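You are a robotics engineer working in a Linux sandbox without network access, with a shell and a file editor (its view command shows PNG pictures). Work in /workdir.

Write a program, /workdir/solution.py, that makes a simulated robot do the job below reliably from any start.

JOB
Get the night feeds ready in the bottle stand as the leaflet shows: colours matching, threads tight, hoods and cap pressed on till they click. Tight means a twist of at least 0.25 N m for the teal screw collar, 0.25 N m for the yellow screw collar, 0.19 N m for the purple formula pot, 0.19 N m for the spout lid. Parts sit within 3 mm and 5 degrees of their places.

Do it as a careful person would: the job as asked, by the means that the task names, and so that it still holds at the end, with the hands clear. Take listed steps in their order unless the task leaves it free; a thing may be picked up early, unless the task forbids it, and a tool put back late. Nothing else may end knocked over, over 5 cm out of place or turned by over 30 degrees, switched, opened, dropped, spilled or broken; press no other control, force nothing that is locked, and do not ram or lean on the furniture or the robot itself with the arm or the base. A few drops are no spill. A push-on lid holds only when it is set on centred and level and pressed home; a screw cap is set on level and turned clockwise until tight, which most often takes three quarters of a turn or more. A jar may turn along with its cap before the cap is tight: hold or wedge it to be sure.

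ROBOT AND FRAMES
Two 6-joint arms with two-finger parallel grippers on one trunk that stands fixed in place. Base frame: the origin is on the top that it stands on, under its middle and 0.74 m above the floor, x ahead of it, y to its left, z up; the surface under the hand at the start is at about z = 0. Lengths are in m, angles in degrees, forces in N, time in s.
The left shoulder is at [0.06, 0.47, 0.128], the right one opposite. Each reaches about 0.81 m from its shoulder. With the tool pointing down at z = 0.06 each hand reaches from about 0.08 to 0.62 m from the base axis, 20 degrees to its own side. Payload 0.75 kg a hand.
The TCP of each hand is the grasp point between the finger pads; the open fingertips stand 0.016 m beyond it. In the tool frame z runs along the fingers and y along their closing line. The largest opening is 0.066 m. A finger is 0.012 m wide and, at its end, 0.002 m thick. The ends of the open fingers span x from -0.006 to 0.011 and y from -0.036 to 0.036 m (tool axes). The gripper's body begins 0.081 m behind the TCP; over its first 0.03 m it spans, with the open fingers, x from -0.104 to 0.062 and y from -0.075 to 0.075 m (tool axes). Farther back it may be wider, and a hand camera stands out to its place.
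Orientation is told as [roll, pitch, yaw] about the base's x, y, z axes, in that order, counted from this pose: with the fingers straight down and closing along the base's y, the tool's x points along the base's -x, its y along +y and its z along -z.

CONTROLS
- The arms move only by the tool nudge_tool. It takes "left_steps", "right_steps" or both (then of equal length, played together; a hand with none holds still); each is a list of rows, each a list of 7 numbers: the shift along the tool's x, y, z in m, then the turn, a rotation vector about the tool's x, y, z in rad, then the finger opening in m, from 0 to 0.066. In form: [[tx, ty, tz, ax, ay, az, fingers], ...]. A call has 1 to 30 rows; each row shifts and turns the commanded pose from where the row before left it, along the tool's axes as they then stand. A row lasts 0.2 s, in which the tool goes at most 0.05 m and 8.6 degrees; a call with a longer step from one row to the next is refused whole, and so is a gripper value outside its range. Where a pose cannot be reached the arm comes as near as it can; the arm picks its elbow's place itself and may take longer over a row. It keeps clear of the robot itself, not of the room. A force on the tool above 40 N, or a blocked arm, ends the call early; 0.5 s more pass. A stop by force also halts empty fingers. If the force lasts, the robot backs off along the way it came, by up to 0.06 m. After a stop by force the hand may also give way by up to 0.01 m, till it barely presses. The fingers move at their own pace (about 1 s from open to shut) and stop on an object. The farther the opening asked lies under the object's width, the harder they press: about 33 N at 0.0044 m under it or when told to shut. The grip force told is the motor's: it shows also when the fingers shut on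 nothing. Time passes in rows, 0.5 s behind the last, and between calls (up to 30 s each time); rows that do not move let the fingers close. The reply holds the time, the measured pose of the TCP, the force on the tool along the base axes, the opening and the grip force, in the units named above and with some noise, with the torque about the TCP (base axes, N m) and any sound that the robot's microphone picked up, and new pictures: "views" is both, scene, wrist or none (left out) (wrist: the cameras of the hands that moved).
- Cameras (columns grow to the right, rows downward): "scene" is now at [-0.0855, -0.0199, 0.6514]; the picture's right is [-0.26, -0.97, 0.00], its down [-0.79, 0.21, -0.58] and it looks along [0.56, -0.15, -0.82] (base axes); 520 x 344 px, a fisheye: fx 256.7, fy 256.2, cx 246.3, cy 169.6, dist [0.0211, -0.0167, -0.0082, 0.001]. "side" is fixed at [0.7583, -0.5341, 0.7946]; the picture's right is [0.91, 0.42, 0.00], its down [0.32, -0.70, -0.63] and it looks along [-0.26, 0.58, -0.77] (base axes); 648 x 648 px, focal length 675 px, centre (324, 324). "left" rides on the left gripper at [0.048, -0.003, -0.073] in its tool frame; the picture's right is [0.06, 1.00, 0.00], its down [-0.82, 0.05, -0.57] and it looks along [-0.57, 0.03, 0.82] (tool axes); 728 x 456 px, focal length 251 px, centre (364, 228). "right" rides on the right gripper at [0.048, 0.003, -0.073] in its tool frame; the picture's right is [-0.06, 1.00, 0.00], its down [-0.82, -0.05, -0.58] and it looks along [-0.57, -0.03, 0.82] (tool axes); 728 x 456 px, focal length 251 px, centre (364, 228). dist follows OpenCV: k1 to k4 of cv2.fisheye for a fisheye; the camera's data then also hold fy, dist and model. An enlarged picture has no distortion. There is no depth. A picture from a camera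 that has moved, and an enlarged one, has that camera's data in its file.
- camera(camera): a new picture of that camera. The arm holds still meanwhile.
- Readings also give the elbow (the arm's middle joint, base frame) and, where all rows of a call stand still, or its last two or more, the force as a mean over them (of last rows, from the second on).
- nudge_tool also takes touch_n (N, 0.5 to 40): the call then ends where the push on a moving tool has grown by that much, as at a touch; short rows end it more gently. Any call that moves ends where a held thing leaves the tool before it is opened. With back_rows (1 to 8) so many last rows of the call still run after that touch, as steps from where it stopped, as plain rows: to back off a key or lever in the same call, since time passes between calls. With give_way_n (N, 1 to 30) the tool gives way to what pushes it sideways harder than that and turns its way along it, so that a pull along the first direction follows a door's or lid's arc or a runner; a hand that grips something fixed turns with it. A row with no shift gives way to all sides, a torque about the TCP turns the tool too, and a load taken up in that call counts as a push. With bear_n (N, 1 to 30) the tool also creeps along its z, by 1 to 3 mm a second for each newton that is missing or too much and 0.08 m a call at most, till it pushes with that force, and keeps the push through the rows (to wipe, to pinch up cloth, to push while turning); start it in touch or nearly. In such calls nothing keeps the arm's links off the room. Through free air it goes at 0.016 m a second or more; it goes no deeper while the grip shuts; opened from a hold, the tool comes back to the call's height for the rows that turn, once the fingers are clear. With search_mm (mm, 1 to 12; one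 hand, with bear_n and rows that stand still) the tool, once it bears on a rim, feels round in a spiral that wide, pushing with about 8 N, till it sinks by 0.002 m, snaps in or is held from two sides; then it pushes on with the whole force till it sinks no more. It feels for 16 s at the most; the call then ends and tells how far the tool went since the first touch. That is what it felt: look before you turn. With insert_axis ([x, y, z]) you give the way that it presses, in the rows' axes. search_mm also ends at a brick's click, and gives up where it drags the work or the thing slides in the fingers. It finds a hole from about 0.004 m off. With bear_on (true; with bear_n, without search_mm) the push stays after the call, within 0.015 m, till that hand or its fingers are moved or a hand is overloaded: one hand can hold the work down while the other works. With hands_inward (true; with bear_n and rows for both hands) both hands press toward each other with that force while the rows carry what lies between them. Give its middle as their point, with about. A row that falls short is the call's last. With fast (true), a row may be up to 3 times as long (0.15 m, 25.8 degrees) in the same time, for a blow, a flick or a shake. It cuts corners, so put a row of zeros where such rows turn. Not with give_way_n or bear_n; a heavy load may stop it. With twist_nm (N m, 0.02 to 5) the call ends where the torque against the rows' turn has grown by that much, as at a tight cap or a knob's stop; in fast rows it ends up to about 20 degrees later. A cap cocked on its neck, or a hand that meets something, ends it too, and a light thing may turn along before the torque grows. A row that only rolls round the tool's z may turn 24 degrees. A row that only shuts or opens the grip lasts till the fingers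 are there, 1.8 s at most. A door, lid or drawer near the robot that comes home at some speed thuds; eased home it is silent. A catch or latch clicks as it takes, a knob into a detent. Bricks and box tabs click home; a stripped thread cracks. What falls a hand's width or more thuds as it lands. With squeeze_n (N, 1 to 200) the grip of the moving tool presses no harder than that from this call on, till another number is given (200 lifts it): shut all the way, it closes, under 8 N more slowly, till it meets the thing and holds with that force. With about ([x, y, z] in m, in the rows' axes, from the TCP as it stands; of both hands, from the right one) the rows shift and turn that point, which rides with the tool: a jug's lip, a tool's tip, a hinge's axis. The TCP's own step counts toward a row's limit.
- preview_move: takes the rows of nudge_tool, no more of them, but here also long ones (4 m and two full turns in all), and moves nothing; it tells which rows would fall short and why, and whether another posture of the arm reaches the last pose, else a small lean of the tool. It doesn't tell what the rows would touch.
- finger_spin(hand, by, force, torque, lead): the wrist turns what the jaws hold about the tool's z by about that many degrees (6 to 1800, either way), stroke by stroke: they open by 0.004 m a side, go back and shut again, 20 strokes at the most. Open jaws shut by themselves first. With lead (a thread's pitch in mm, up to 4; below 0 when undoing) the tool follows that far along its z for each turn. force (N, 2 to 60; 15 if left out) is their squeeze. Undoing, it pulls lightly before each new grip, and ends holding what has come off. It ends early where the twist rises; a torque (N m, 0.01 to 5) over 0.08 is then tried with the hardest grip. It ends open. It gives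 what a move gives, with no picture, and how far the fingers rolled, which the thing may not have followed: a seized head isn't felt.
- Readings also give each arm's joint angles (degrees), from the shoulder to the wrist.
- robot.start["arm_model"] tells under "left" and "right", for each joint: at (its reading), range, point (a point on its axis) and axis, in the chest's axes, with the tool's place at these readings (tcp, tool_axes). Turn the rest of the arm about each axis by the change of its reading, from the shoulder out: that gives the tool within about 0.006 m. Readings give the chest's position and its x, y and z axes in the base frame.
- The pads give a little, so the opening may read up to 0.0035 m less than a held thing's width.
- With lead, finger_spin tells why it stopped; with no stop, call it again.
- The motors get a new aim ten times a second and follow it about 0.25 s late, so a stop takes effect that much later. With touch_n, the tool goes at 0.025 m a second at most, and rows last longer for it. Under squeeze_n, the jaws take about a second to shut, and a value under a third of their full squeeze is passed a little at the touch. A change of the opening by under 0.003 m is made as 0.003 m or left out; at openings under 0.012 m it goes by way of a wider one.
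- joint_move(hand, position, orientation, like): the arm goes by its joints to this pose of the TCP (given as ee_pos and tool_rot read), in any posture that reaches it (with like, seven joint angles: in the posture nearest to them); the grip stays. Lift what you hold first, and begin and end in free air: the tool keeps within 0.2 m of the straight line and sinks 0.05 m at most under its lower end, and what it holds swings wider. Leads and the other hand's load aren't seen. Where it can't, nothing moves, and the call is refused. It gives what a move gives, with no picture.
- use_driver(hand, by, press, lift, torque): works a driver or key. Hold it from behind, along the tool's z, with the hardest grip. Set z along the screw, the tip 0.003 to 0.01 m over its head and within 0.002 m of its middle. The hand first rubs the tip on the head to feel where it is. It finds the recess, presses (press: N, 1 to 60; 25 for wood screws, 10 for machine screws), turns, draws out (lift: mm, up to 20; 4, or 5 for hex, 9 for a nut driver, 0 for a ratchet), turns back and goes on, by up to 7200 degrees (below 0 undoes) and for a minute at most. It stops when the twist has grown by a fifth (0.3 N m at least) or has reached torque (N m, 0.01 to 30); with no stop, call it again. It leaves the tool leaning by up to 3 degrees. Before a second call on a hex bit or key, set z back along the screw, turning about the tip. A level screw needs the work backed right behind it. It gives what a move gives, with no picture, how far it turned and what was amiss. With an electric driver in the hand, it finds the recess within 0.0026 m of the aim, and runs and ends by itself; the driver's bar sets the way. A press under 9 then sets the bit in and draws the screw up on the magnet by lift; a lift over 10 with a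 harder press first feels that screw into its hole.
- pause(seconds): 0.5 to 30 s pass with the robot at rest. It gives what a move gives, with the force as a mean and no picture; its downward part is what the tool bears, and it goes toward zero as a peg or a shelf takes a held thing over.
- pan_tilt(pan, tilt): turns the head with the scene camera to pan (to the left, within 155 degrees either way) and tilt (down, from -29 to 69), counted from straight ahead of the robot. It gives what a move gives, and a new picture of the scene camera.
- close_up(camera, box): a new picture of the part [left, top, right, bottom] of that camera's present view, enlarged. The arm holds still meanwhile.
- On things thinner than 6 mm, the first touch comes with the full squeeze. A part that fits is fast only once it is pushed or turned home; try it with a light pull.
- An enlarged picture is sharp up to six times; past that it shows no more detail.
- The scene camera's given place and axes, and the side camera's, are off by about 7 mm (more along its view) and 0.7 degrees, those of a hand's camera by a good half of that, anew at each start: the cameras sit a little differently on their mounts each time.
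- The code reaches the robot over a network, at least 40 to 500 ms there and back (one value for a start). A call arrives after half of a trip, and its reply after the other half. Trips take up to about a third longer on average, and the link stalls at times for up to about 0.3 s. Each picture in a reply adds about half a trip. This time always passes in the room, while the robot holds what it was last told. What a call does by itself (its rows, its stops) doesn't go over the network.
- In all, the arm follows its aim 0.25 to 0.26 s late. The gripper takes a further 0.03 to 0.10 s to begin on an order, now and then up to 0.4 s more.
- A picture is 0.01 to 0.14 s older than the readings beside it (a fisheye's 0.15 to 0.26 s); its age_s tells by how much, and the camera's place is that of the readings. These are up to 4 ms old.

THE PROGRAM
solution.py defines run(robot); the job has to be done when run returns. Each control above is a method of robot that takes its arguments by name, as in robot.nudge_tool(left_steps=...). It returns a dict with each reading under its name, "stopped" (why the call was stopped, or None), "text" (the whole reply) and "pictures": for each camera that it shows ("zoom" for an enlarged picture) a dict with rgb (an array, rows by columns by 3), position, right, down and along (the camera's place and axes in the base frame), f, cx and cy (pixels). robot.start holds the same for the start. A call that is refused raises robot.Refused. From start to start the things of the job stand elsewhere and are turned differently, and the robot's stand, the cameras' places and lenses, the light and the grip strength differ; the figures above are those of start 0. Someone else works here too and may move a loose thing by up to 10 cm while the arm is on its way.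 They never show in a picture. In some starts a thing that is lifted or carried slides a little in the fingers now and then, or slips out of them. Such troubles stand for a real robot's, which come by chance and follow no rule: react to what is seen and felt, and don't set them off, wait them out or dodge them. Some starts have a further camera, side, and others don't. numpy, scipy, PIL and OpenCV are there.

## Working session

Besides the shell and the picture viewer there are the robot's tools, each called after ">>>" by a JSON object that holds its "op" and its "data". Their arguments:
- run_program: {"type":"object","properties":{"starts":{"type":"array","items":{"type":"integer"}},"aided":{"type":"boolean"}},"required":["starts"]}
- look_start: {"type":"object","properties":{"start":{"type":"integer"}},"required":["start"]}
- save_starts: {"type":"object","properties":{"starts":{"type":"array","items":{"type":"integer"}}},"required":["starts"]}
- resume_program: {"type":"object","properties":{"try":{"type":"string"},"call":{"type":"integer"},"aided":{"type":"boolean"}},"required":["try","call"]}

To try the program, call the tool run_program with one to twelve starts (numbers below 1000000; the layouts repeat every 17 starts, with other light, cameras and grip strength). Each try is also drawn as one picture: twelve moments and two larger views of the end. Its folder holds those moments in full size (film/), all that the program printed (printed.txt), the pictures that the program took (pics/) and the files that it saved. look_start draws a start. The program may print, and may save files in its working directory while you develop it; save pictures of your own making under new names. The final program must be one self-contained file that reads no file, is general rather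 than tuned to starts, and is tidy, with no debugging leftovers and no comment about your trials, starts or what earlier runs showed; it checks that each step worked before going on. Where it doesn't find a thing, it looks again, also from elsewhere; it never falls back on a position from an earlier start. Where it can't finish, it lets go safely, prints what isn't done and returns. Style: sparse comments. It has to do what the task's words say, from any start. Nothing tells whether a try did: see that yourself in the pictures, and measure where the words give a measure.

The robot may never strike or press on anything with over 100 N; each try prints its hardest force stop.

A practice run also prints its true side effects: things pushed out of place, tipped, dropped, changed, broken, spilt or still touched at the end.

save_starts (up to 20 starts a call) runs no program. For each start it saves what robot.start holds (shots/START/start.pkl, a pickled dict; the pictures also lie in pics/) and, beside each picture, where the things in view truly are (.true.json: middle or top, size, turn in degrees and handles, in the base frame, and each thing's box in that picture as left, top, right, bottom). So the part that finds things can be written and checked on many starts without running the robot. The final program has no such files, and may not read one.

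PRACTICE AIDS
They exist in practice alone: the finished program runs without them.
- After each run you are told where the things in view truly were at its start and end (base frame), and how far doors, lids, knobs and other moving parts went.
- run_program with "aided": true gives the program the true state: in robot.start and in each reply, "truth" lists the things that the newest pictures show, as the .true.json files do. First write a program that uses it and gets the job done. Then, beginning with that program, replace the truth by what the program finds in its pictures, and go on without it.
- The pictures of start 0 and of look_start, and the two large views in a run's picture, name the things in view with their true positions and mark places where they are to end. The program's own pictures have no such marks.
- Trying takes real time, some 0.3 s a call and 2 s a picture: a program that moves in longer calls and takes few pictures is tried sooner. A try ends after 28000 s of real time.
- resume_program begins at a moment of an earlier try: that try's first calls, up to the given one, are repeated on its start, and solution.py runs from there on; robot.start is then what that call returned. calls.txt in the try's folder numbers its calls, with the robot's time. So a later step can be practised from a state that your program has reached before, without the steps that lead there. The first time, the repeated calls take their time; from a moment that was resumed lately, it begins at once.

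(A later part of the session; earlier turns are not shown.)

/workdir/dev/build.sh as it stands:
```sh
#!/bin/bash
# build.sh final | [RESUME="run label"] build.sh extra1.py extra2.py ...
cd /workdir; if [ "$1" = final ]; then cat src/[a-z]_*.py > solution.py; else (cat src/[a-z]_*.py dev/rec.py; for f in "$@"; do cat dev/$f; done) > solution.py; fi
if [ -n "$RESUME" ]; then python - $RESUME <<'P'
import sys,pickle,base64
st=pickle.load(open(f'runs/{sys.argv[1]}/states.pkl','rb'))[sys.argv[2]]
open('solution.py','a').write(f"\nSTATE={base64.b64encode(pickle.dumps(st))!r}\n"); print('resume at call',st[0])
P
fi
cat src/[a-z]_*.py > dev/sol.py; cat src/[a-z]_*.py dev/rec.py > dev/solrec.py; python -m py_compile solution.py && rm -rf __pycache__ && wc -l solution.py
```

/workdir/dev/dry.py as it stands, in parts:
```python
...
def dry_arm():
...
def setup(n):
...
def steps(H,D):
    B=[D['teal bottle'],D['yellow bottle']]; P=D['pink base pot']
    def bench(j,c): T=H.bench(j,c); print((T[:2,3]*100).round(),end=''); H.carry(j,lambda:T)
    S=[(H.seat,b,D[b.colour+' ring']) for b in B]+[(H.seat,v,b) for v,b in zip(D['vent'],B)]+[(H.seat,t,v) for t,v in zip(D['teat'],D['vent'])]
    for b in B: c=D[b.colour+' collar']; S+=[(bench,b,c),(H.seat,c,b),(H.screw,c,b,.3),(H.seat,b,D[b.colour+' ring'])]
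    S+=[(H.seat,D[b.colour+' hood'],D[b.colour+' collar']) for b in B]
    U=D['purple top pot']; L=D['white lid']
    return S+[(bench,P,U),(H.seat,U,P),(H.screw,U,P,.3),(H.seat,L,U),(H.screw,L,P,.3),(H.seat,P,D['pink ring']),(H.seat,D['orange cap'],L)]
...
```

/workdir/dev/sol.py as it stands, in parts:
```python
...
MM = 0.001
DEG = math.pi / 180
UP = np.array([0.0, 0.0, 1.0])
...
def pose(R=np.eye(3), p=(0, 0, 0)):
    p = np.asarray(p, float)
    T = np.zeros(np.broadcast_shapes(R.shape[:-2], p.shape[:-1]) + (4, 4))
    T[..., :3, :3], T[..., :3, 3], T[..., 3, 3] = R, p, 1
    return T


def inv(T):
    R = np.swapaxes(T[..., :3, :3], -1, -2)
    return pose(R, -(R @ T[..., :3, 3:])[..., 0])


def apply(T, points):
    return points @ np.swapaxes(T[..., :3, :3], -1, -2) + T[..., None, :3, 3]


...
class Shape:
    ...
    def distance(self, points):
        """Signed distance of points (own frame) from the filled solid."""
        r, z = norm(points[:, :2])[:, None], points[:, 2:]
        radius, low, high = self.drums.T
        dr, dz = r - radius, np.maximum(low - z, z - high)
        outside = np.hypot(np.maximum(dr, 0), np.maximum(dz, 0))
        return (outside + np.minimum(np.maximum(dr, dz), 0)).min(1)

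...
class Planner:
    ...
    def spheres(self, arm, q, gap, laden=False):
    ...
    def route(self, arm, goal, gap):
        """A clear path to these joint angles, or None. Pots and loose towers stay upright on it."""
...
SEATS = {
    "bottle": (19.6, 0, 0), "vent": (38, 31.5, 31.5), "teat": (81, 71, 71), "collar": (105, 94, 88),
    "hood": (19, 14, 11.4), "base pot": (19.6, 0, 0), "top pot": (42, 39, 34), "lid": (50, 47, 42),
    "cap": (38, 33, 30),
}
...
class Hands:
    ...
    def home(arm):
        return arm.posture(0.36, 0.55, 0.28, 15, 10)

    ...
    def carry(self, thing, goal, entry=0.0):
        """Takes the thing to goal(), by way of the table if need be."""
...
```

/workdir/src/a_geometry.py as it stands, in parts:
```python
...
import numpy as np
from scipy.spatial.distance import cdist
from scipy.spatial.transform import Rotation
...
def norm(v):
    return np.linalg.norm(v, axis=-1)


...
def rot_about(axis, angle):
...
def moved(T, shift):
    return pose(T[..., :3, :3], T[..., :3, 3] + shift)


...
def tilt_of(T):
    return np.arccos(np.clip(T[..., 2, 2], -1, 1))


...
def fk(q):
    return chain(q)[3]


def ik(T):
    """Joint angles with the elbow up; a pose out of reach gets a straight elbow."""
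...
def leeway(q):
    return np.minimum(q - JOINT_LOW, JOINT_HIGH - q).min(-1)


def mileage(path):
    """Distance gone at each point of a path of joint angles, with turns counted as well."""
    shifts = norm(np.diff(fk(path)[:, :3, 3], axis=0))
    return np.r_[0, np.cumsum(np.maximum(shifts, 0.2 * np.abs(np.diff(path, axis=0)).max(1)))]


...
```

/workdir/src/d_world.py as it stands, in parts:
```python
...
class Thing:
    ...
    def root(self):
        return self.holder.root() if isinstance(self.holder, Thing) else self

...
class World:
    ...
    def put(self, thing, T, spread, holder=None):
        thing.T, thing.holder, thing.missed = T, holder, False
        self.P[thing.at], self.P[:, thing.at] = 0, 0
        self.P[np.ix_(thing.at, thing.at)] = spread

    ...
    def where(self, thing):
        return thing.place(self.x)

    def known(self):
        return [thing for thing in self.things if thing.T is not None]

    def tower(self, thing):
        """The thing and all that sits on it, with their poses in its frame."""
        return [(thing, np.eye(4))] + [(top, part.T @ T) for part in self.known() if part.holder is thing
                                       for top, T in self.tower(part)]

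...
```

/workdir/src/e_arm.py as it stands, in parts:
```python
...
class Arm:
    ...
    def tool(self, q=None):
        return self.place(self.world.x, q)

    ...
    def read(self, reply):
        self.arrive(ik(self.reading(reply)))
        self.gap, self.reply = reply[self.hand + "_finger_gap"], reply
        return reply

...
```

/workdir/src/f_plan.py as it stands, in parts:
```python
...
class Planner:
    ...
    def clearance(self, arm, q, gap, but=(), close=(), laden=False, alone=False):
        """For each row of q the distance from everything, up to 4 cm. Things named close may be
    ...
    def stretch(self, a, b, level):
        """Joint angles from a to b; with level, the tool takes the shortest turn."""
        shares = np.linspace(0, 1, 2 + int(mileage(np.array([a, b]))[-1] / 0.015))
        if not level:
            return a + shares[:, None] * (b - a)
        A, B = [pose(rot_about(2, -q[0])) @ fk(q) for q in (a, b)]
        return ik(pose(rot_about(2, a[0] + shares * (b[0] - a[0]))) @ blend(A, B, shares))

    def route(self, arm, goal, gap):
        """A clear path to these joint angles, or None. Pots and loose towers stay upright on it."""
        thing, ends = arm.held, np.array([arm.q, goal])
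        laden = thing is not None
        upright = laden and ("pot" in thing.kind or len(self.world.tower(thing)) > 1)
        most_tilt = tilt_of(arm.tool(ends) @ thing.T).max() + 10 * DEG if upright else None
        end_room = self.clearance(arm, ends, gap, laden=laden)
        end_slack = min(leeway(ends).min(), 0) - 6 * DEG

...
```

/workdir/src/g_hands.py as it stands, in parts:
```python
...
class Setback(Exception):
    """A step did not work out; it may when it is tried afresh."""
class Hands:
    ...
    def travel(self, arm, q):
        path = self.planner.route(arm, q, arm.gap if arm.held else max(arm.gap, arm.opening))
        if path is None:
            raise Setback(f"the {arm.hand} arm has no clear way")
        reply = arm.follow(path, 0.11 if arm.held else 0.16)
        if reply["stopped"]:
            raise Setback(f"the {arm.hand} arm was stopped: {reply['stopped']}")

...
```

```bash
cd /workdir && cat dev/rec.py dev/xs.py dev/xt.py dev/dry.py dev/v.py dev/n.sh dev/why.py dev/x9.py; cat dev/d1.txt
```

```text
import pickle, time, cv2, io, base64, zlib, traceback
np.set_printoptions(precision=1, suppress=True, linewidth=200, formatter={'float':lambda v:f'{v:.1f}'})
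STATE=None
class Rec:
    def __init__(s, robot):
        s.r=robot; s.start=robot.start; s.Refused=robot.Refused; s.log=[]; s.n=0; s.states={}; s.truth=[]; s.t=0; s.est={}
        s.log.append((0,'start',{},s.strip(robot.start),0))
    def strip(s,r):
        d=dict(r); d['pictures']={c:{k:(v if k!='rgb' else cv2.imencode('.png',v)[1]) for k,v in p.items()} for c,p in r.get('pictures',{}).items()}
        return d
    def __getattr__(s,name):
        f=getattr(s.r,name)
        def g(**kw):
            t=time.time(); s.n+=1
            try: r=f(**kw)
            except s.r.Refused as e:
                s.n-=1; s.log.append((s.n,name,kw,{'refused':str(e)},time.time()-t)); raise
            s.log.append((s.n,name,kw,s.strip(r),time.time()-t)); s.t=r.get('time_s',s.t)
            if r.get('pictures'): s.truth=r.get('truth') or []
            extra=[l for l in r['text'].split('\n') if not l.startswith(('time_s','left_','right_','left joints','right joints','chest','head pan','taken'))]
            if name!='close_up' and (extra or r['stopped']): note('   TEXT',r['stopped'],extra)
            return r
        return g
    def save(s):
        pickle.dump(s.log,open('log.pkl','wb')); pickle.dump(s.states,open('states.pkl','wb')); pickle.dump(s.est,open('est.pkl','wb'))
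        open('notes.txt','w').write('\n'.join(NOTES)+'\n')
NOTES=[]; REC=None
def note(*a): NOTES.append(f'{REC.n:4d} {REC.t:6.1f} '+' '.join(str(x) for x in a))
class Pk(pickle.Pickler):
    def persistent_id(s,o):
        if o is REC: return ('rec',)
        if isinstance(o,type) and o.__name__ in globals() and o is globals()[o.__name__] and not o.__module__.startswith(('numpy','scipy')): return ('g',o.__name__)
        if isinstance(o,Shape): return ('shape',[k for k,v in SHAPES.items() if v is o][0])
        if isinstance(o,np.ndarray) and o.size>100000: return ('none',)
class Un(pickle.Unpickler):
    def persistent_load(s,p): return {'rec':lambda:REC,'g':lambda:globals()[p[1]],'shape':lambda:SHAPES[p[1]],'none':lambda:None}[p[0]]()
def dumps(o): b=io.BytesIO(); Pk(b).dump(o); return zlib.compress(b.getvalue())
def loads(b): return Un(io.BytesIO(zlib.decompress(b))).load()
def snap(label,o): REC.states[label]=(REC.n,dumps(o)); note('SNAP',label)
def restore():
    n,b=pickle.loads(base64.b64decode(STATE)); REC.n=n; return loads(b)
TRUE={'teal bottle':'teal feeding bottle','yellow bottle':'yellow feeding bottle','blue vent':'vent tube','cream teat':'silicone teat','pink base pot':'pink formula pot','purple top pot':'purple formula pot','teal collar':'teal screw collar','yellow collar':'yellow screw collar','teal hood':'teal bottle hood','yellow hood':'yellow bottle hood','white lid':'spout lid','orange cap':'spout cap'}
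def true_of(world,t):
    T=world.where(t); m=T[:3,:3]@t.shape.middle+T[:3,3]
    c=[x for x in REC.truth if x['name']==TRUE.get(t.name)]
    return (m,min(c,key=lambda x:norm(np.array(x['centre'])-m))) if c else (m,None)
def report(world,things):
    out=[]
    for t in things:
        if t is None or t.T is None: continue
        m,x=true_of(world,t); s=getattr(t,'sighting',None)
        out.append(f"{t.name.split()[-1]}{'' if t.seen else ' UNSEEN'} s{s.support if s else 0:.2f}/{s.edges if s else 0} t{tilt_of(world.where(t))/DEG:.1f}"+(f" true{[round(v*1000) for v in x['centre']]} err{(m-x['centre'])/MM} T{x['tilt']} y{x['yaw']:.0f}" if x else f" {m/MM}"))
    return ' | '.join(out)
FOCUS=[]
def instrument():
    look,glide,grip,plan=Arm.look,Arm.glide,Arm.grip,Hands.plan
    def look2(s,*a,**k):
        before=dumps(s); r=look(s,*a,**k); REC.est[REC.n]=before
        note('  look',report(s.world,FOCUS),'MISSED' if any(t.missed for t in s.world.things) else '',*[t.name for t in s.world.things if t.missed]); return r
    def glide2(s,T,*a,**k):
        d=norm((T-s.tool())[:3,3]); r=glide(s,T,*a,**k); note('  glide',round(d/MM,1),'left',(T-s.tool())[:3,3]/MM,'f',np.array(r.get(s.hand+'_mean force',r[s.hand+'_ft_force']))); return r
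    def grip2(s,o,**k):
        r=grip(s,o,**k); note('  grip',o,k,s.gap,r[s.hand+'_gripper_force']); return r
    def plan2(s,thing,goal,*a,**k):
        r=plan(s,thing,goal,*a,**k); FOCUS[:]=[thing]+[t for t in s.world.column(goal) if t is not thing][-1:]
        note('PLAN',thing.name,r[1].hand,round(r[2].angle/DEG),f'w{r[2].width/MM:.0f}','flip' if r[2].T[2,0]>1e-6 else '','stop' if r[5] is not None else '',np.round(r[0])); return r
    screw,follow,seat=Hands.screw,Arm.follow,Hands.seat
    def screw2(s,cap,jar,*a,**k):
        FOCUS[:]=[cap,jar]; r=s.planner.pairing(jar,s.world.where(jar),cap,s.world.where(cap))
        note('SCREW',cap.name,np.round(r[0]),[(x[0].hand,round(x[1].angle/DEG),round(x[2]/DEG)) for x in r[1:3] if x],round(r[3]/DEG)); return screw(s,cap,jar,*a,**k)
    def follow2(s,*a,**k):
        T=s.tool(); r=follow(s,*a,**k)
        if 'twist_nm' in k or k.get('wrench') is not None:
            note('  stroke',round(offset(s.tool()@inv(T))[5]/DEG),'off',(s.tool()-T)[:3,3]/MM,'f',np.array(r.get(s.hand+'_mean force',r[s.hand+'_ft_force'])),r['left_wrist_torque'],r['right_wrist_torque'],s.gap)
        return r
    def seat2(s,thing,*a,**k):
        try: return seat(s,thing,*a,**k)
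        finally:
            if hasattr(s,'sitting'): note('SITS',thing.name,s.sitting[:3,3]/MM,round(tilt_of(s.sitting)/DEG,1))
    Hands.screw,Arm.follow,Hands.seat=screw2,follow2,seat2
    trim=Arm.trim_to
    def trim2(s,T,point,slack):
        a=s.miss(T,point,slack)*slack; c=apply(inv(s.tool()),point[None]); r=trim(s,T,point,slack); b=s.miss(T,apply(s.tool(),c)[0],slack)*slack
        note('  trim',a[:3]/MM,a[3:]/DEG,'->',b[:3]/MM,b[3:]/DEG,s.side); return r
    Arm.trim_to=trim2
    Arm.look,Arm.glide,Arm.grip,Hands.plan=look2,glide2,grip2,plan2
def run(robot):
    global REC
    REC=Rec(robot); instrument()
    try: main(REC)
    except Exception: note(traceback.format_exc()); print(traceback.format_exc()[-600:])
    finally: REC.save()
def begin(robot):
    world=World(); H=Hands(robot,world); D={}
    for k,c in [('ring','teal'),('ring','pink'),('ring','yellow'),('bottle','teal'),('bottle','yellow'),('vent','blue'),('vent','blue'),('teat','cream'),('teat','cream'),('collar','teal'),('collar','yellow'),('hood','teal'),('hood','yellow'),('base pot','pink'),('top pot','purple'),('lid','white'),('cap','orange'),('peg','grey'),('peg','grey')]:
        t=Thing(world,k,c); D[t.name]=t; D.setdefault(k,[]).append(t)
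    for a in H.arms:
        q=H.home(a); a.follow([q],.2,rest=0); a.jump(q)
    H.survey(); note('missing',[t.name for t in world.things if t.T is None])
    for a in H.arms:
        for i,p in enumerate([(.37,.34,.22,-22,0),(.45,.2,.24,-50,30)]):
            H.travel(a,a.posture(*p))
            note(a.calibrate() if i==0 else a.look() and '')
        H.park(a)
    return H,D
def put_on(H,thing,seat,h,e):
    arm,g=H.fetch(thing,seat,h,e); H.let_go(arm,g); thing.seat=seat; H.withdraw(arm)
def tq(W,things):
    return ' | '.join(f"{[round(v*1000) for v in x['centre']]} T{x['tilt']} y{x['yaw']:.0f}" for x in [true_of(W,t)[1] for t in things]+[x for x in REC.truth if x['name']=='bottle stand'] if x)
def rel(W,c,b):
    x,y=true_of(W,c)[1],true_of(W,b)[1]
    return f"REL {(x['yaw']-y['yaw']+180)%360-180:.0f}" if x and y else ''
def fix(W,t,seat,h): W.put(t,pose(p=UP*h),uncertainty(t.shape,.1*MM,.5*MM,.1*DEG),seat); t.seat=seat
def wr(arm,axis):
    r=arm.reply; f=np.array(r.get(arm.hand+'_mean force',r[arm.hand+'_ft_force'])); m=np.array(r[arm.hand+'_wrist_torque'])
    return f"f{f} m{m.tolist()} ax{(m+np.cross(arm.tool()[:3,3]-axis,f))[2]:.2f} g{r[arm.hand+'_gripper_force']}"
def swing(arm,start,axis,a,b):
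    return arm.solve(moved(pose(rot_about(2,np.linspace(a,b,2+int(abs(b-a)/(3*DEG))))),axis)@moved(start,-axis))[1:]
def turned(arm,start): return offset(arm.tool()@inv(start))[5]
import sys,json,time,pickle
from sol import *
from logs import KIND
class FakeRobot:
    def __init__(s): s.start=pickle.load(open('/workdir/shots/0/start.pkl','rb'))
T=[0]
def dry_arm():
    def follow(s,path,speed,rest=2,**k):
        path=np.vstack([s.q,path]); s.q=path[-1]; T[0]+=mileage(path)[-1]/speed+1; 
        if leeway(path).min()<-6*DEG: print('   LIMIT',(path[leeway(path).argmin()]/DEG).round())
        if not s.held: s.gap=s.opening
        return {'stopped':'twist' if 'twist_nm' in k else None}
    def look(s):
        for t in s.world.things: t.seen=True
    Arm.follow=follow; Arm.look=look; Arm.read=lambda s,r:r
    def grip(s,o,**k): s.opening=s.gap=o
    Arm.grip=grip
    def close_on(s,arm,thing,force): arm.gap=arm.grasp.width; arm.opening=0
    Hands.close_on=close_on
    def spots(s,thing):
        spots=np.mgrid[0.36:0.441:0.02,-0.1:0.201:0.02,0:1].reshape(3,-1).T
        others=np.array([s.world.where(t)[:3,3] for t in s.world.known() if t.root() is not thing])
        room=np.minimum(cdist(spots[:,:2],others[:,:2]).min(1),0.13)
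        return spots[np.argsort(-(10*room-5*norm(spots-[.39,.01,0])))]
    Hands.free_spots=spots
def setup(n):
    world=World(); H=Hands(FakeRobot(),world); tr=json.load(open(f'/workdir/shots/{n}/pics/000_scene.true.json'))['things']; D={}
    for a in H.arms: a.q=H.home(a)
    def add(k,c,T): t=Thing(world,k,c); world.put(t,T,np.zeros((6,6))); D.setdefault(k,[]).append(t); D[c+' '+k]=t
    for t in tr:
        c=np.array(t['centre'])
        if t['name']=='bottle stand':
            a=np.radians(t['yaw']); u=np.array([np.cos(a),np.sin(a),0])
            for k,col in ((-1,'teal'),(0,'pink'),(1,'yellow')): add('ring',col,pose(p=(c+k*.085*u)*[1,1,0]+UP*STAND_FLOOR))
        elif t['name'] in KIND:
            k,col=KIND[t['name']]; k={'pink':'base pot','purple':'top pot'}.get(k,k)
            R=np.eye(3) if t['tilt']<5 else rot_about(2,DIRS.get((n,len(D.get(k,[]))),t['yaw'])*DEG)@rot_about(1,t['tilt']*DEG)
            add(k,col,pose(R,c-R@SHAPES[k].middle))
    return world,H,D
DIRS={}
def steps(H,D):
    B=[D['teal bottle'],D['yellow bottle']]; P=D['pink base pot']
    def bench(j,c): T=H.bench(j,c); print((T[:2,3]*100).round(),end=''); H.carry(j,lambda:T)
    S=[(H.seat,b,D[b.colour+' ring']) for b in B]+[(H.seat,v,b) for v,b in zip(D['vent'],B)]+[(H.seat,t,v) for t,v in zip(D['teat'],D['vent'])]
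    for b in B: c=D[b.colour+' collar']; S+=[(bench,b,c),(H.seat,c,b),(H.screw,c,b,.3),(H.seat,b,D[b.colour+' ring'])]
    S+=[(H.seat,D[b.colour+' hood'],D[b.colour+' collar']) for b in B]
    U=D['purple top pot']; L=D['white lid']
    return S+[(bench,P,U),(H.seat,U,P),(H.screw,U,P,.3),(H.seat,L,U),(H.screw,L,P,.3),(H.seat,P,D['pink ring']),(H.seat,D['orange cap'],L)]
if __name__=='__main__':
    dry_arm(); plan=Hands.plan; screw=Hands.screw
    def p(s,thing,goal):
        t=time.time(); r=plan(s,thing,goal); print(f"{thing.name.split()[-1]}:{r[1].hand[0]}{r[2].angle/DEG:.0f}w{r[2].width/MM:.0f}{'F' if r[2].T[2,0]>1e-6 else ''}{'S' if r[5] is not None else ''}({r[0]:.0f}{f' {time.time()-t:.0f}s' if time.time()-t>4 else ''})",end=' ',flush=True); return r
    def sc(s,cap,jar,tw):
        r=s.planner.pairing(jar,s.world.where(jar),cap,s.world.where(cap)); print('[',*[f'{x[0].hand[0]}{x[1].angle/DEG:.0f}' for x in r[1:3] if x],round(r[3]/DEG),f'({r[0]:.0f})]',end=' '); screw(s,cap,jar,tw)
    Hands.plan=p; Hands.screw=sc
    for n in map(int,sys.argv[1:]):
        world,H,D=setup(n); T[0]=0; print('\n==',n); t0=time.time()
        for f,*a in steps(H,D):
            try: f(*a)
            except Setback as x:
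                print('\n  !!',x)
                for arm in H.arms:
                    if arm.held: world.put(arm.held,world.where(arm.held),0)
                    arm.held=None; arm.q=H.home(arm)
                if f==H.seat:
                    h=SEATS[a[0].kind][1]*MM; a[0].seat=a[1]
                    if a[1].kind=='ring': world.put(a[0],world.where(a[1]),0)
                    else: world.put(a[0],pose(p=UP*h),0,a[1])
                if f==H.screw: a[0].fast=True
        print('time',round(T[0]),round(time.time()-t0))
import sys,pickle,solrec as S
from solrec import *
from t1 import overlay
from plot import grid
def load_look(run,n,cache={}):
    if run not in cache: cache[run]=({l[0]:l for l in pickle.load(open(f'/workdir/runs/{run}/log.pkl','rb')) if 'refused' not in l[3]},pickle.load(open(f'/workdir/runs/{run}/est.pkl','rb')))
    log,est=cache[run]; arm=loads(est[n]); r=log[n][3]; d=dict(r['pictures'][arm.hand]); d['rgb']=cv2.imdecode(d['rgb'],1)
    class R: truth=r.get('truth') or []; n=0; t=0
    S.REC=R; return arm,d
def looks(run): return sorted(pickle.load(open(f'/workdir/runs/{run}/est.pkl','rb')))
if __name__=='__main__':
    a=sys.argv[1:]; crop=[x for x in a if ',' in x]; raw='raw' in a; ims=[]
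    box=[int(v) for v in crop[0].split(',')] if crop else (200,40,530,330)
    for x in a:
        if 'start' in x: run=x
        elif x.isdigit():
            arm,d=load_look(run,int(x)); p=arm.shoot(d); arm.world.observe(p); k=660/(box[2]-box[0])
            im=overlay(p,arm.world,k) if not raw else cv2.resize(np.clip(p.image[...,::-1]*1.1,0,255).astype(np.uint8),None,fx=k,fy=k,interpolation=cv2.INTER_CUBIC)
            im=im[int(box[1]*k):int(box[3]*k),int(box[0]*k):int(box[2]*k)].copy(); cv2.putText(im,x,(5,20),0,.7,(255,255,255),2); ims.append(im)
    grid(ims,2,'m.png')
#!/bin/bash
d=${1:-$(ls /workdir/runs | tail -1)}; sed -E 's/^ *([0-9]+) +[0-9.]+ /\1 /; s/  +/ /g' /workdir/runs/$d/notes.txt | cut -c1-${2:-190}
from solrec import *
import solrec as S
def load(run,label):
    n,b=pickle.load(open(f'/workdir/runs/{run}/states.pkl','rb'))[label]; return loads(b)
def why(H,arm,q,gap,but=()):
    c,r=H.planner.spheres(arm,q[None],gap); c=c[0]; x,y,z=c.T
    out={'leaflet':np.max([0.89*(x-0.315+0.51*z),z-0.27,np.abs(y-0.025)-0.285],0)-r,'floor':z-np.where(r<4*MM,0,6*MM)-r}
    for t in H.world.known():
        if t not in but: out[t.name]=t.shape.distance(apply(inv(H.world.where(t)),c))-r
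    for o in H.arms:
        if o is not arm:
            a,b=H.planner.spheres(o,o.q[None],o.gap); out['arm']=(cdist(c,a[0])-b).min(1)-r
    k=sorted(out,key=lambda k:out[k].min())[:2]
    return ' '.join(f'{n}:{out[n].min()/MM:.0f}@{out[n].argmin()}' for n in k)
def main(robot):
    world=World(); H=Hands(robot,world); R=H.arms[1]; L=H.arms[0]
    q=H.home(L); L.follow([q],.2,rest=0); L.jump(q)
    cam=robot.start['pictures']['side']; eye=np.array(cam['position']); C=np.array([cam['right'],cam['down'],cam['along']]).T
    p=np.array([.52,-.36,.30]); s=unit(p-eye)
    z=unit(np.cross(s,[-.2,1,0])); z*=np.sign(z[0]); 
    for a in (0,45,90,135,180):
        y0=np.cross(z,s); M=np.c_[s,y0,z]@rot_about(2,-a*DEG); T=pose(M,p+.07*z); q=ik(moved(T,-R.shoulder)); note(a,q/DEG)
        try: R.jump(q)
        except robot.Refused as e: note(str(e)); continue
        c=(R.tool()[:3,3]-.075*z-eye)@C; u=np.array([cam['cx'],cam['cy']])+cam['f']*c[:2]/c[2]; h=170
        u=np.clip(u,h,648-h); robot.close_up(camera='side',box=[int(v) for v in np.r_[u-h,u+h]])
    R.grip(.02); robot.close_up(camera='side',box=[int(v) for v in np.r_[u-h,u+h]])

== 15
bottle:r35w40(23) bottle:r30w40S(20) bottle:l35w40(25) vent:r40w23(23) vent:r75w23S(8 7s) vent:l60w23F(10 7s) teat:r35w31(20) 
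  !! the right arm has no clear way
teat:r30w31S(14) teat:l30w31(16) [38. -2.]bottle:r35w54(22) collar:l35w55(20) [ l60 r35 90 (32)] 
  !! the left arm has no clear way
bottle:r35w55(22) [38. -2.]bottle:l35w54(24) collar:l30w55(20) [ l60 r35 90 (32)] bottle:l35w54(24) hood:l45w56(17) 
  !! the left arm has no clear way
hood:l35w56(22) [38.  0.]pot:r30w54(22) pot:l25w54(22) [ r60 l35 90 (27)] lid:l30w21(24) [ r60 l35 90 (32)] pot:l45w21(21) cap:l30w28(20) time 579 70
```

View /workdir/start0/pics/000_side.png

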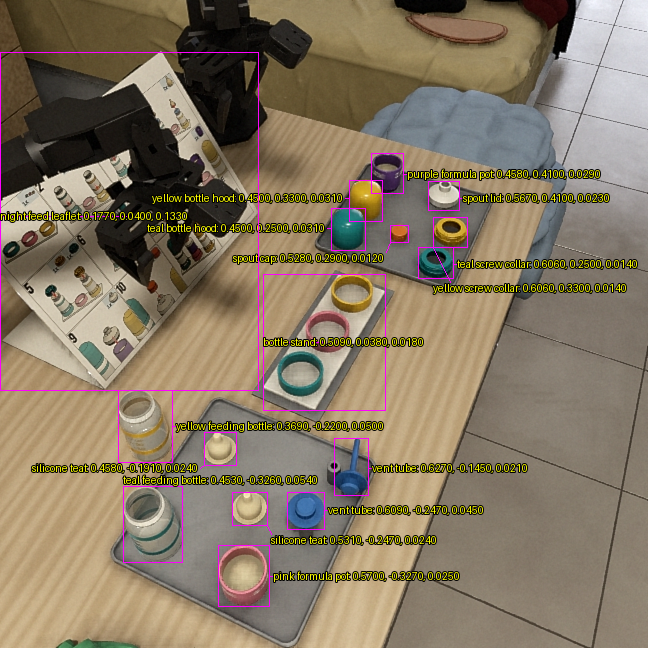

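```bash
cd /workdir/dev && cat > why2.py <<'E'
from dry import *
import dry
def why(H,arm,q,gap,laden=False):
    c,r=H.planner.spheres(arm,q[None],gap,laden); c=c[0]; x,y,z=c.T
    out={'leaflet':np.max([0.89*(x-0.293-.11*np.abs(y)+0.51*z),z-0.27,np.abs(y-0.025)-0.285],0)-r,'floor':z-np.where(r<4*MM,0,6*MM)-r,'clutter':np.maximum(z-.065,.47-np.abs(y-.04))-r}
    for t in H.world.known():
        if t.root().holder is not arm: out[t.name]=t.shape.distance(apply(inv(H.world.where(t)),c))-r
    for o in H.arms:
        if o is not arm:
            a,b=H.planner.spheres(o,o.q[None],o.gap); out['arm']=(cdist(c,a[0])-b).min(1)-r
    k=sorted(out,key=lambda k:out[k].min())[:2]
    return ' '.join(f'{n}:{out[n].min()/MM:.0f}@{out[n].argmin()}' for n in k)
if __name__=='__main__':
    dry_arm(); route=Planner.route
    def r2(s,arm,goal,gap):
        t=time.time(); p=route(s,arm,goal,gap)
        if p is None:
            print('FAIL',arm.hand,round(time.time()-t,1),(arm.q/DEG).round(),(goal/DEG).round(),arm.tool()[:3,3].round(3),arm.tool(goal)[:3,3].round(3),why(H,arm,arm.q,gap,bool(arm.held)),'|',why(H,arm,goal,gap,bool(arm.held)))
        return p
    Planner.route=r2
    for n in map(int,sys.argv[1:]):
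        world,H,D=setup(n)
        for f,*a in steps(H,D):
            try: f(*a)
            except Setback as x:
                print('\n  !!',x)
                for arm in H.arms:
                    if arm.held: world.put(arm.held,world.where(arm.held),0)
                    arm.held=None; arm.q=H.home(arm)
                if f==H.seat:
                    h=SEATS[a[0].kind][1]*MM; a[0].seat=a[1]
                    if a[1].kind=='ring': world.put(a[0],world.where(a[1]),0)
                    else: world.put(a[0],pose(p=UP*h),0,a[1])
                if f==H.screw: a[0].fast=True
E
(python why2.py 15 > d1.txt &  python why2.py 0 > d2.txt; wait); cat d1.txt d2.txt
```

```text
FAIL right 1.2 [ 34.  21. 103. -38.  31.  62.] [ 37.  43.  42.  23.  67. -42.] [ 0.517 -0.243  0.056] [ 0.528 -0.029  0.163] floor:34@85 pink base pot:39@3 | leaflet:17@135 teal bottle:30@83

  !! the right arm has no clear way
[38. -2.]FAIL left 1.4 [-56.  17.  87.  -4.  41.   6.] [-34.  38.  81. -68.  66. 112.] [0.362 0.012 0.159] [0.402 0.033 0.078] teal collar:41@45 leaflet:44@74 | leaflet:19@75 teal bottle:28@27

  !! the left arm has no clear way
[38. -2.]FAIL left 1.1 [ -48.   21.  104.   53.   63. -115.] [-41.  44.  38. -22.  57.  31.] [0.445 0.254 0.068] [ 0.528 -0.023  0.197] yellow hood:25@27 leaflet:25@137 | leaflet:8@135 teal collar:42@76

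  !! the left arm has no clear way
[38.  0.][38.  4.][38. -2.]FAIL left 1.1 [ -48.   22.  103.   52.   63. -114.] [-43.  47.  34. -26.  61.  37.] [0.447 0.248 0.068] [ 0.505 -0.043  0.195] yellow hood:26@27 leaflet:27@137 | leaflet:5@135 teal collar:41@76

  !! the left arm has no clear way
[36.  0.]FAIL left 2.0 [-26.  19. 103.  24.  32. -44.] [-38.  41.  43. -18.  72.  39.] [0.526 0.29  0.056] [0.509 0.04  0.175] floor:34@93 leaflet:39@116 | leaflet:13@115 white lid:25@75

  !! the left arm has no clear way
```

```bash
cd /workdir && python - <<'E'
import re
p='src/f_plan.py'; s=open(p).read()
i=s.index('    def route(self')
s=s[:i]+'''    def route(self, arm, goal, gap, margin):
        """A clear path to these joint angles, or None. Pots and loose towers stay upright on it."""
        thing, ends = arm.held, np.array([arm.q, goal])
        laden = thing is not None
        upright = laden and ("pot" in thing.kind or len(self.world.tower(thing)) > 1)
        most_tilt = tilt_of(arm.tool(ends) @ thing.T).max() + 10 * DEG if upright else None
        end_room = np.minimum(self.clearance(arm, ends, gap, laden=laden), margin) - 2 * MM
        end_slack = min(leeway(ends).min(), 0) - 6 * DEG

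        def fits(q):
            tools = arm.tool(q)
            far = norm(tools[:, None, :3, 3] - arm.tool(ends)[:, :3, 3])
            needed = np.minimum((end_room + 7 * margin * far).min(1), margin)
            good = (leeway(q) > end_slack) & (self.clearance(arm, q, gap, laden=laden) > needed)
            return good & (tilt_of(tools @ thing.T) < most_tilt) if upright else good

        def link(a, b):
            for level in (True, False):
                path = self.stretch(a, b, level)
                if np.abs(np.diff(path, axis=0)).max() < 14 * DEG and fits(path).all():
                    return path
            return None

        def detours(q):
            T, waist = fk(q), rot_about(2, q[0])
            shifts = [waist @ [-back, aside, up] for up in (0.03, 0.07, 0.13, 0.2) for back in (0, 0.06, 0.14)
                      for aside in (0, -0.08, 0.08)]
            shifts += [-back * T[:3, 2] + UP * up for back in (0.04, 0.09) for up in (0, 0.05)]
            turned = [pose(rot_about(2, turn) @ T[:3, :3], T[:3, 3]) for turn in (0, -0.7, 0.7)]
            q = ik(np.array([moved(V, shift) for V in turned for shift in shifts]))
            return q[(leeway(q) > 0) & fits(q)]

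        direct = link(*ends)
        if direct is not None:
            return direct
        nodes = np.vstack([ends, detours(arm.q), detours(goal)])
        tips, links = fk(nodes)[:, :3, 3], {(0, 1): None}
        cost = np.maximum(cdist(tips, tips), 0.2 * cdist(nodes, nodes, "chebyshev")) + 0.04
        while len(links) < 700:
            for (i, j), path in links.items():
                cost[i, j] = np.inf if path is None else min(cost[i, j], mileage(path)[-1])
            total, before = dijkstra(cost, indices=0, return_predecessors=True)
            if total[1] == np.inf:
                break
            legs = [(before[1], 1)]
            while legs[0][0]:
                legs.insert(0, (before[legs[0][0]], legs[0][0]))
            for i, j in legs:
                if (i, j) not in links:
                    links[i, j] = link(nodes[i], nodes[j])
            if all(links[leg] is not None for leg in legs):
                return np.vstack([links[leg] for leg in legs])
        return None
'''
s=s.replace('''            for (i, j), path in links.items():
                cost[i, j] = np.inf if path is None else min(cost[i, j], mileage(path)[-1])
''','').replace('''                    links[i, j] = link(nodes[i], nodes[j])
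''','''                    links[i, j] = link(nodes[i], nodes[j])
                cost[i, j] = np.inf if links[i, j] is None else 0.7 * cost[i, j]
''').replace("links = fk(nodes)[:, :3, 3], {(0, 1): None}","links = fk(nodes)[:, :3, 3], {}")
open(p,'w').write(s)
p='src/a_geometry.py'; s=open(p).read()
s=s.replace("from scipy.spatial.distance","from scipy.sparse.csgraph import dijkstra\nfrom scipy.spatial.distance")
open(p,'w').write(s)
p='src/g_hands.py'; s=open(p).read()
s=s.replace('''        path = self.planner.route(arm, q, arm.gap if arm.held else max(arm.gap, arm.opening))
        if path is None:
            raise Setback(f"the {arm.hand} arm has no clear way")
''','''        gap = arm.gap if arm.held else max(arm.gap, arm.opening)
        for margin in (0.022, 0.013, 0.006):
            path = self.planner.route(arm, q, gap, margin)
            if path is not None:
                break
        else:
            raise Setback(f"the {arm.hand} arm has no clear way")
''')
open(p,'w').write(s)
E
dev/build.sh final; cd dev; python - <<'E'
s=open('why2.py').read()
s=s.replace("def r2(s,arm,goal,gap):","def r2(s,arm,goal,gap,m):").replace("route(s,arm,goal,gap)\n","route(s,arm,goal,gap,m)\n        if time.time()-t>2: print('slow',round(time.time()-t),end=' ')\n").replace("print('FAIL',","print('FAIL',m,")
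open('why2.py','w').write(s)
E
(python why2.py 15 > d1.txt &  python why2.py 0 > d2.txt; wait); cat d1.txt d2.txt
```

```text
1537 solution.py
[38. -2.][38. -2.][38.  0.][38.  4.][38. -2.][36.  0.]
```

```bash
cd /workdir/dev && (python dry.py 1 2 3 4 5 6 7 > d1.txt &  python dry.py 8 9 10 11 12 13 14 16 > d2.txt; wait); cat d1.txt d2.txt
```

```text
== 1
bottle:r35w40(24) bottle:r30w40S(20) bottle:l35w40(25) vent:r35w23(24) vent:r65w23FS(7 7s) vent:l65w23F(10 7s) teat:r35w31(21) teat:r30w31S(13) teat:l25w31(15) [38.  4.]bottle:r35w54(22) collar:l30w55(20) [ r70 l35 112 (32)] bottle:r35w55(24) [38. -2.]bottle:l35w54(24) collar:l25w55(20) [ l60 r35 90 (32)] bottle:l35w54(24) hood:l45w56(17) hood:l30w56(21) [36.  0.]pot:r30w54(23) pot:l20w54(22) [ r60 l30 90 (27)] lid:l25w21(24) [ r60 l35 90 (32)] pot:l40w21(22) cap:l25w28(21) time 648 56

== 2
bottle:r35w40(24) bottle:r30w40S(20) bottle:l35w40(25) vent:r110w8S(6 7s) vent:l55w23(20) vent:r110w8S(9 7s) vent:l35w23(22) teat:r35w31(21) teat:r30w31S(13) teat:l25w31(15) [38.  4.]bottle:r35w54(22) collar:l25w55(20) [ r70 l35 112 (32)] bottle:r35w55(24) [38. -2.]bottle:l35w54(24) collar:l30w55(20) [ l60 r35 90 (32)] bottle:l35w54(24) hood:l45w56(17) hood:l35w56(22) [36.  0.]pot:r30w54(23) pot:l25w54(23) [ r60 l30 90 (27)] lid:l30w21(24) [ r60 l35 90 (32)] pot:l40w21(22) cap:l25w28(21) time 690 59

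== 3
bottle:r35w40(24) bottle:r30w40S(20) bottle:l35w40(25) vent:r35w23(24) vent:r65w23FS(8 7s) vent:l65w23F(10 7s) teat:r35w31(21) teat:r25w31S(13) teat:l25w31(15) [38.  4.]bottle:r35w54(22) collar:l25w55(20) [ r70 l35 112 (32)] bottle:r35w55(24) [38. -2.]bottle:l35w54(24) collar:l30w55(20) [ l60 r35 90 (32)] bottle:l35w54(24) hood:l45w56(17) hood:l35w56(22) [36.  0.]pot:r30w54(23) pot:l25w54(23) [ r60 l30 90 (27)] lid:l30w21(24) [ r60 l35 90 (32)] pot:l25w21(22) cap:l25w28(21) time 652 61

== 4
bottle:r35w40(23) bottle:r30w40S(20) bottle:l35w40(25) vent:r80w23(11) vent:r75w23S(8 6s) vent:l60w23F(10 7s) teat:r30w31(21) teat:r30w31S(14) teat:l30w31(16) [38. -2.]bottle:r35w54(23) collar:l35w55(20) [ l60 r35 90 (32)] bottle:r35w54(23) [38. -2.]bottle:l35w54(24) collar:l30w55(20) [ l60 r35 90 (32)] bottle:l35w54(24) hood:l50w56(12) hood:l35w56(22) [38.  0.]pot:r30w54(22) pot:l25w54(23) [ r60 l35 90 (27)] lid:l30w21(24) [ r60 l35 90 (32)] pot:l45w21(20) cap:l45w28(18) time 654 56

== 5
bottle:r35w40(24) bottle:r30w40S(20) bottle:l35w40(25) vent:r40w23(23) vent:r75w23S(8 7s) vent:l60w23F(10 7s) teat:r30w31(21) teat:r30w31S(14) teat:l30w31(16) [40.  4.]bottle:r40w54(22) collar:l25w55(20) [ r60 l35 90 (32)] bottle:r35w55(23) [38. -2.]bottle:l35w54(24) collar:l30w55(20) [ l60 r35 90 (32)] bottle:l35w54(24) hood:l50w56(12) hood:l35w56(22) [40.  2.]pot:r40w54(21) pot:l25w54(23) [ r60 l35 90 (27)] lid:l30w21(24) [ r60 l40 97 (32)] pot:l30w21(18) cap:l30w28(19) time 659 62

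== 6
bottle:r35w40(23) bottle:r30w40S(20) bottle:l35w40(25) vent:r35w23(24) vent:r65w23FS(8 7s) vent:l65w23F(10 8s) teat:r30w31(21) teat:r30w31S(13) teat:l25w31(15) [38.  4.]bottle:r35w54(22) collar:l25w55(20) [ r70 l35 112 (32)] bottle:r40w55(23) [38. -2.]bottle:l35w54(24) collar:l30w55(20) [ l60 r35 90 (32)] bottle:l35w54(24) hood:l50w56(13) hood:l35w56(22) [38.  0.]pot:r30w54(22) pot:l25w54(23) [ r60 l35 90 (27)] lid:l30w21(24) [ r60 l35 90 (32)] pot:l25w21(19) cap:l30w28(20) time 659 62

== 7
bottle:r35w40(24) bottle:r30w40S(20) bottle:l35w40(25) vent:r50w23(21) vent:r80w23FS(5 7s) vent:l65w23F(10 8s) teat:r35w31(20) teat:r30w31S(13) teat:l25w31(15) [38.  4.]bottle:r35w54(22) collar:l25w55(20) [ r70 l35 112 (32)] bottle:r35w55(24) [38. -2.]bottle:l35w54(24) collar:l30w55(20) [ l60 r35 90 (32)] bottle:l35w54(24) hood:l45w56(17) hood:l35w56(22) [36.  0.]pot:r30w54(22) pot:l25w54(23) [ r60 l30 90 (27)] lid:l30w21(24) [ r60 l35 90 (32)] pot:l40w21(22) cap:l25w28(21) time 660 65

== 8
bottle:r35w40(24) bottle:r30w40S(20) bottle:l35w40(25) vent:r50w8(14) vent:r100w8S(5 6s) vent:l35w23(22) teat:r35w31(21) teat:r30w31S(13) teat:l25w31(15) [38.  4.]bottle:r35w54(22) collar:l25w55(20) [ r70 l35 112 (32)] bottle:r35w55(24) [38. -2.]bottle:l35w54(24) collar:l30w55(20) [ l60 r35 90 (32)] bottle:l35w54(24) hood:l45w56(16) hood:l35w56(22) [36.  0.]pot:r30w54(23) pot:l25w54(23) [ r60 l30 90 (27)] lid:l30w21(24) [ r60 l35 90 (32)] pot:l45w21(21) cap:l30w28(21) time 662 48

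== 9
bottle:r35w40(24) bottle:r30w40S(20) bottle:l35w40(25) vent:r35w23(24) vent:r55w23FS(7 7s) vent:l75w23F(9 7s) teat:r30w31(21) teat:r30w31S(13) teat:l30w31(15) [38.  4.]bottle:r35w54(22) collar:l25w55(20) [ r70 l35 112 (32)] bottle:r35w55(24) [36.  2.]bottle:l30w54(23) collar:l30w55(20) [ l60 r35 90 (32)] bottle:l35w55(24) hood:l45w56(17) hood:l35w56(22) [36.  0.]pot:r30w54(23) pot:l25w54(22) [ r60 l30 90 (27)] lid:l30w21(24) [ r60 l35 90 (32)] pot:l40w21(23) cap:l30w28(20) time 662 56

== 10
bottle:r35w40(24) bottle:r30w40S(20) bottle:l35w40(25) vent:r60w23(20) vent:r65w23FS(7 7s) vent:l65w23F(10 7s) teat:r35w31(21) teat:r30w31S(13) teat:l25w31(15) [38.  4.]bottle:r35w54(22) collar:l35w55(20) [ r70 l35 112 (32)] bottle:r35w55(24) [38. -2.]bottle:l35w54(24) collar:l30w55(20) [ l60 r35 90 (32)] bottle:l35w54(24) hood:l45w56(17) hood:l35w56(22) [36.  0.]pot:r30w54(23) pot:l25w54(23) [ r60 l30 90 (27)] lid:l25w21(24) [ r60 l35 90 (32)] pot:l40w21(22) cap:l25w28(21) time 658 58

== 11
bottle:r35w40(24) bottle:r35w40S(20) bottle:l35w40(25) vent:r75w23(17) vent:r65w23FS(7 7s) vent:l65w23F(10 7s) teat:r35w31(21) teat:r30w31S(13) teat:l25w31(15) [38.  4.]bottle:r35w54(22) collar:l25w55(20) [ r70 l35 112 (32)] bottle:r35w55(24) [38. -2.]bottle:l35w54(24) collar:l30w55(20) [ l60 r35 90 (32)] bottle:l35w54(24) hood:l45w56(17) hood:l35w56(22) [36.  0.]pot:r30w54(23) pot:l25w54(23) [ r60 l30 90 (27)] lid:l30w21(24) [ r60 l35 90 (32)] pot:l40w21(22) cap:l25w28(21) time 654 60

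== 12
bottle:r35w40(24) bottle:l50w40(21) vent:r40w23(22) vent:r110w8S(8 7s) vent:l35w23(22) teat:r35w31(21) teat:r45w31S(10) teat:l25w31(15) [38.  4.]bottle:r35w54(22) collar:l25w55(20) [ r70 l35 112 (32)] bottle:r35w55(24) [38. -2.]bottle:l35w54(24) collar:l25w55(20) [ l60 r35 90 (32)] bottle:l35w54(24) hood:l45w56(17) hood:l30w56(22) [36.  0.]pot:r30w54(23) pot:l20w54(22) [ r60 l30 90 (27)] lid:l25w21(24) [ r60 l35 90 (32)] pot:l40w21(22) cap:l25w28(21) time 641 52

== 13
bottle:r35w40(24) bottle:r30w40S(20) bottle:l35w40(25) vent:r80w23(17) vent:r60w23FS(5 7s) vent:l65w23F(10 8s) teat:r35w31(21) teat:r30w31S(13) teat:l25w31(15) [38.  4.]bottle:r35w54(22) collar:l25w55(20) [ r70 l35 112 (32)] bottle:r35w55(24) [38. -2.]bottle:l35w54(24) collar:l30w55(20) [ l60 r35 90 (32)] bottle:l35w54(24) hood:l45w56(17) hood:l35w56(22) [36.  0.]pot:r30w54(23) pot:l25w54(23) [ r60 l30 90 (27)] lid:l25w21(24) [ r60 l35 90 (32)] pot:l40w21(22) cap:l25w28(21) time 656 64

== 14
bottle:r35w40(24) bottle:r30w40S(20) bottle:l35w40(25) vent:r45w23(21) vent:r110w8S(9 7s) vent:l35w23(22) teat:r35w31(21) teat:r30w31S(13) teat:l25w31(15) [38.  4.]bottle:r35w54(22) collar:l25w55(20) [ r70 l35 112 (32)] bottle:r35w55(24) [38. -2.]bottle:l35w54(24) collar:l25w55(20) [ l60 r35 90 (32)] bottle:l35w54(24) hood:l45w56(16) hood:l35w56(22) [36.  0.]pot:r30w54(23) pot:l20w54(22) [ r60 l30 90 (27)] lid:l25w21(24) [ r60 l35 90 (32)] pot:l40w21(22) cap:l25w28(21) time 654 58

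== 16
bottle:r45w40(22) bottle:r30w40S(20) bottle:l35w40(25) vent:r50w23(21) vent:r80w8FS(-5 8s) vent:l55w23F(17) teat:r40w31(19) teat:r30w31S(13) teat:l25w31(15) [38.  4.]bottle:l35w54(22) collar:l30w55(20) [ r70 l35 112 (32)] bottle:l40w55(22) [36.  2.]bottle:l30w54(23) collar:l25w55(20) [ l60 r35 90 (32)] bottle:l35w55(24) hood:l35w56(21) hood:l35w56(22) [38.  0.]pot:r30w54(22) pot:l25w54(22) [ r60 l35 90 (27)] lid:l25w21(24) [ l60 r40 90 (32)] pot:l35w21(23) cap:l20w28(21) time 640 57
```

```bash
cd /workdir/dev && python - <<'E'
s=open('dry.py').read()
i=s.index('def steps'); j=s.index("if __name__")
s=s[:i]+'''def steps(H,D):
    B=[D['teal bottle'],D['yellow bottle']]; P=D['pink base pot']
    def bench(j,c): T=H.bench(j,c); print((T[:2,3]*100).round(),end=''); H.carry(j,lambda:T)
    S=[(H.seat,b,D[b.colour+' ring']) for b in B]+[(bench,B[1],D['yellow collar'])]+[(H.seat,v,b) for v,b in zip(D['vent'],B)]+[(H.seat,t,v) for t,v in zip(D['teat'],D['vent'])]
    for b in B[::-1]: c=D[b.colour+' collar']; S+=[(bench,b,c)]*(b is B[0])+[(H.seat,c,b),(H.screw,c,b,.3),(H.seat,b,D[b.colour+' ring'])]
    S+=[(H.seat,D[b.colour+' hood'],D[b.colour+' collar']) for b in B]
    U=D['purple top pot']; L=D['white lid']
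    return S+[(H.seat,P,D['pink ring']),(bench,P,U),(H.seat,U,P),(H.screw,U,P,.3),(H.seat,L,U),(H.screw,L,P,.3),(H.seat,P,D['pink ring']),(H.seat,D['orange cap'],L)]
'''+s[j:]
open('dry.py','w').write(s)
E
(python dry.py 0 2 4 > d1.txt &  python dry.py 8 15 16 > d2.txt; wait); cat d1.txt d2.txt
```

```text
== 0
bottle:r30w40(24) bottle:r30w40S(20) bottle:l35w40(25) [38. -2.]bottle:l35w40(25) vent:r35w23(24) vent:l0w23(-inf 7s) 
  !! the blue vent cannot be gripped where it lies
teat:r25w31(21) teat:r25w31(22) collar:l30w55(20) [ l60 r35 90 (32)] bottle:l35w54(24) [38.  4.]bottle:r35w54(22) collar:l30w55(20) [ r70 l35 112 (32)] bottle:r35w55(24) hood:l45w56(13) hood:l35w56(22) pot:l0w54(-inf) 
  !! the pink base pot cannot be gripped where it lies
[36.  0.]pot:l0w54(-inf) 
  !! the pink base pot cannot be gripped where it lies
pot:l20w54F(4) [ 0 (-inf)] 
  !! there is no room to turn the purple top pot
lid:l40w21(21) [ 0 (-inf)] 
  !! there is no room to turn the white lid
pot:l40w21(20) cap:l30w28(21) time 456 56

== 2
bottle:r35w40(24) bottle:r30w40S(20) bottle:l35w40(25) [38. -2.]bottle:l35w40(25) vent:r80w8(1 6s) vent:r80w23(13) teat:r35w31(21) teat:r30w31(22) collar:l30w55(20) [ l60 r35 90 (32)] bottle:l35w54(24) [38.  4.]bottle:r35w54(22) collar:l30w55(20) [ r70 l35 112 (32)] bottle:r35w55(24) hood:l45w56(17) hood:l35w56(22) pot:l0w54(-inf) 
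  !! the pink base pot cannot be gripped where it lies
[36.  0.]pot:l0w54(-inf) 
  !! the pink base pot cannot be gripped where it lies
pot:l15w54F(9) [ 0 (-inf)] 
  !! there is no room to turn the purple top pot
lid:l40w21(22) [ 0 (-inf)] 
  !! there is no room to turn the white lid
pot:l40w21(22) cap:l30w28(21) time 476 51

== 4
bottle:r35w40(23) bottle:r30w40S(20) bottle:l35w40(25) [38. -2.]bottle:l35w40(25) vent:r80w23(11) vent:r35w23(24) teat:r30w31(21) teat:r25w31(22) collar:l30w55(20) [ l60 r35 90 (32)] bottle:l35w54(24) [38. -2.]bottle:r35w54(23) collar:l30w55(20) [ l60 r35 90 (32)] bottle:r35w54(23) hood:l50w56(12) hood:l35w56(22) pot:l0w54(-inf) 
  !! the pink base pot cannot be gripped where it lies
[38.  0.]pot:l0w54(-inf) 
  !! the pink base pot cannot be gripped where it lies
pot:l0w54(-inf) 
  !! the purple top pot cannot be gripped where it lies
[ 0 (-inf)] 
  !! there is no room to turn the purple top pot
lid:l45w21(21) [ 0 (-inf)] 
  !! there is no room to turn the white lid
pot:l45w21(21) cap:l35w28(19) time 454 42

== 8
bottle:r35w40(24) bottle:r30w40S(20) bottle:l35w40(25) [38. -2.]bottle:l35w40(25) vent:r50w8(14) vent:l0w23(-inf 7s) 
  !! the blue vent cannot be gripped where it lies
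teat:r35w31(21) teat:r25w31(22) collar:l30w55(20) [ l60 r35 90 (32)] bottle:l35w54(24) [38.  4.]bottle:r35w54(22) collar:l30w55(20) [ r70 l35 112 (32)] bottle:r35w55(24) hood:l45w56(16) hood:l35w56(22) pot:l0w54(-inf) 
  !! the pink base pot cannot be gripped where it lies
[36.  0.]pot:l0w54(-inf) 
  !! the pink base pot cannot be gripped where it lies
pot:l20w54F(3) [ 0 (-inf)] 
  !! there is no room to turn the purple top pot
lid:l45w21(21) [ 0 (-inf)] 
  !! there is no room to turn the white lid
pot:l45w21(21) cap:l30w28(21) time 458 52

== 15
bottle:r35w40(23) bottle:r30w40S(20) bottle:l35w40(25) [38. -2.]bottle:l35w40(25) vent:r40w23(23) vent:r35w23(24) teat:r35w31(20) teat:r25w31(22) collar:l30w55(20) [ l60 r35 90 (32)] bottle:l35w54(24) [38. -2.]bottle:r35w54(22) collar:l30w55(20) [ l60 r35 90 (32)] bottle:r35w55(22) hood:l45w56(17) hood:l35w56(22) pot:l0w54(-inf) 
  !! the pink base pot cannot be gripped where it lies
[38.  0.]pot:l0w54(-inf) 
  !! the pink base pot cannot be gripped where it lies
pot:l65w54(8) [ 0 (-inf)] 
  !! there is no room to turn the purple top pot
lid:l45w21(21) [ 0 (-inf)] 
  !! there is no room to turn the white lid
pot:l45w21(21) cap:l30w28(21) time 471 43

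== 16
bottle:r45w40(22) bottle:r30w40S(20) bottle:l35w40(25) [38.  4.]bottle:l35w40(25) vent:r50w23(21) vent:r80w8FS(-2 7s) vent:r35w23(22) teat:r40w31(19) teat:r30w31(22) collar:l25w55(20) [ r70 l35 112 (32)] bottle:l35w55(24) [38.  4.]bottle:l35w54(22) collar:l30w55(20) [ r70 l35 112 (32)] bottle:l40w55(22) hood:l35w56(21) hood:l35w56(22) pot:r30w54S(6) pot:l55w54(9) [38.  0.]pot:l55w54(9) pot:l25w54(22) [ r60 l35 90 (27)] lid:l25w21(24) [ l60 r40 90 (32)] pot:l35w21(23) cap:l20w28(21) time 665 56
```

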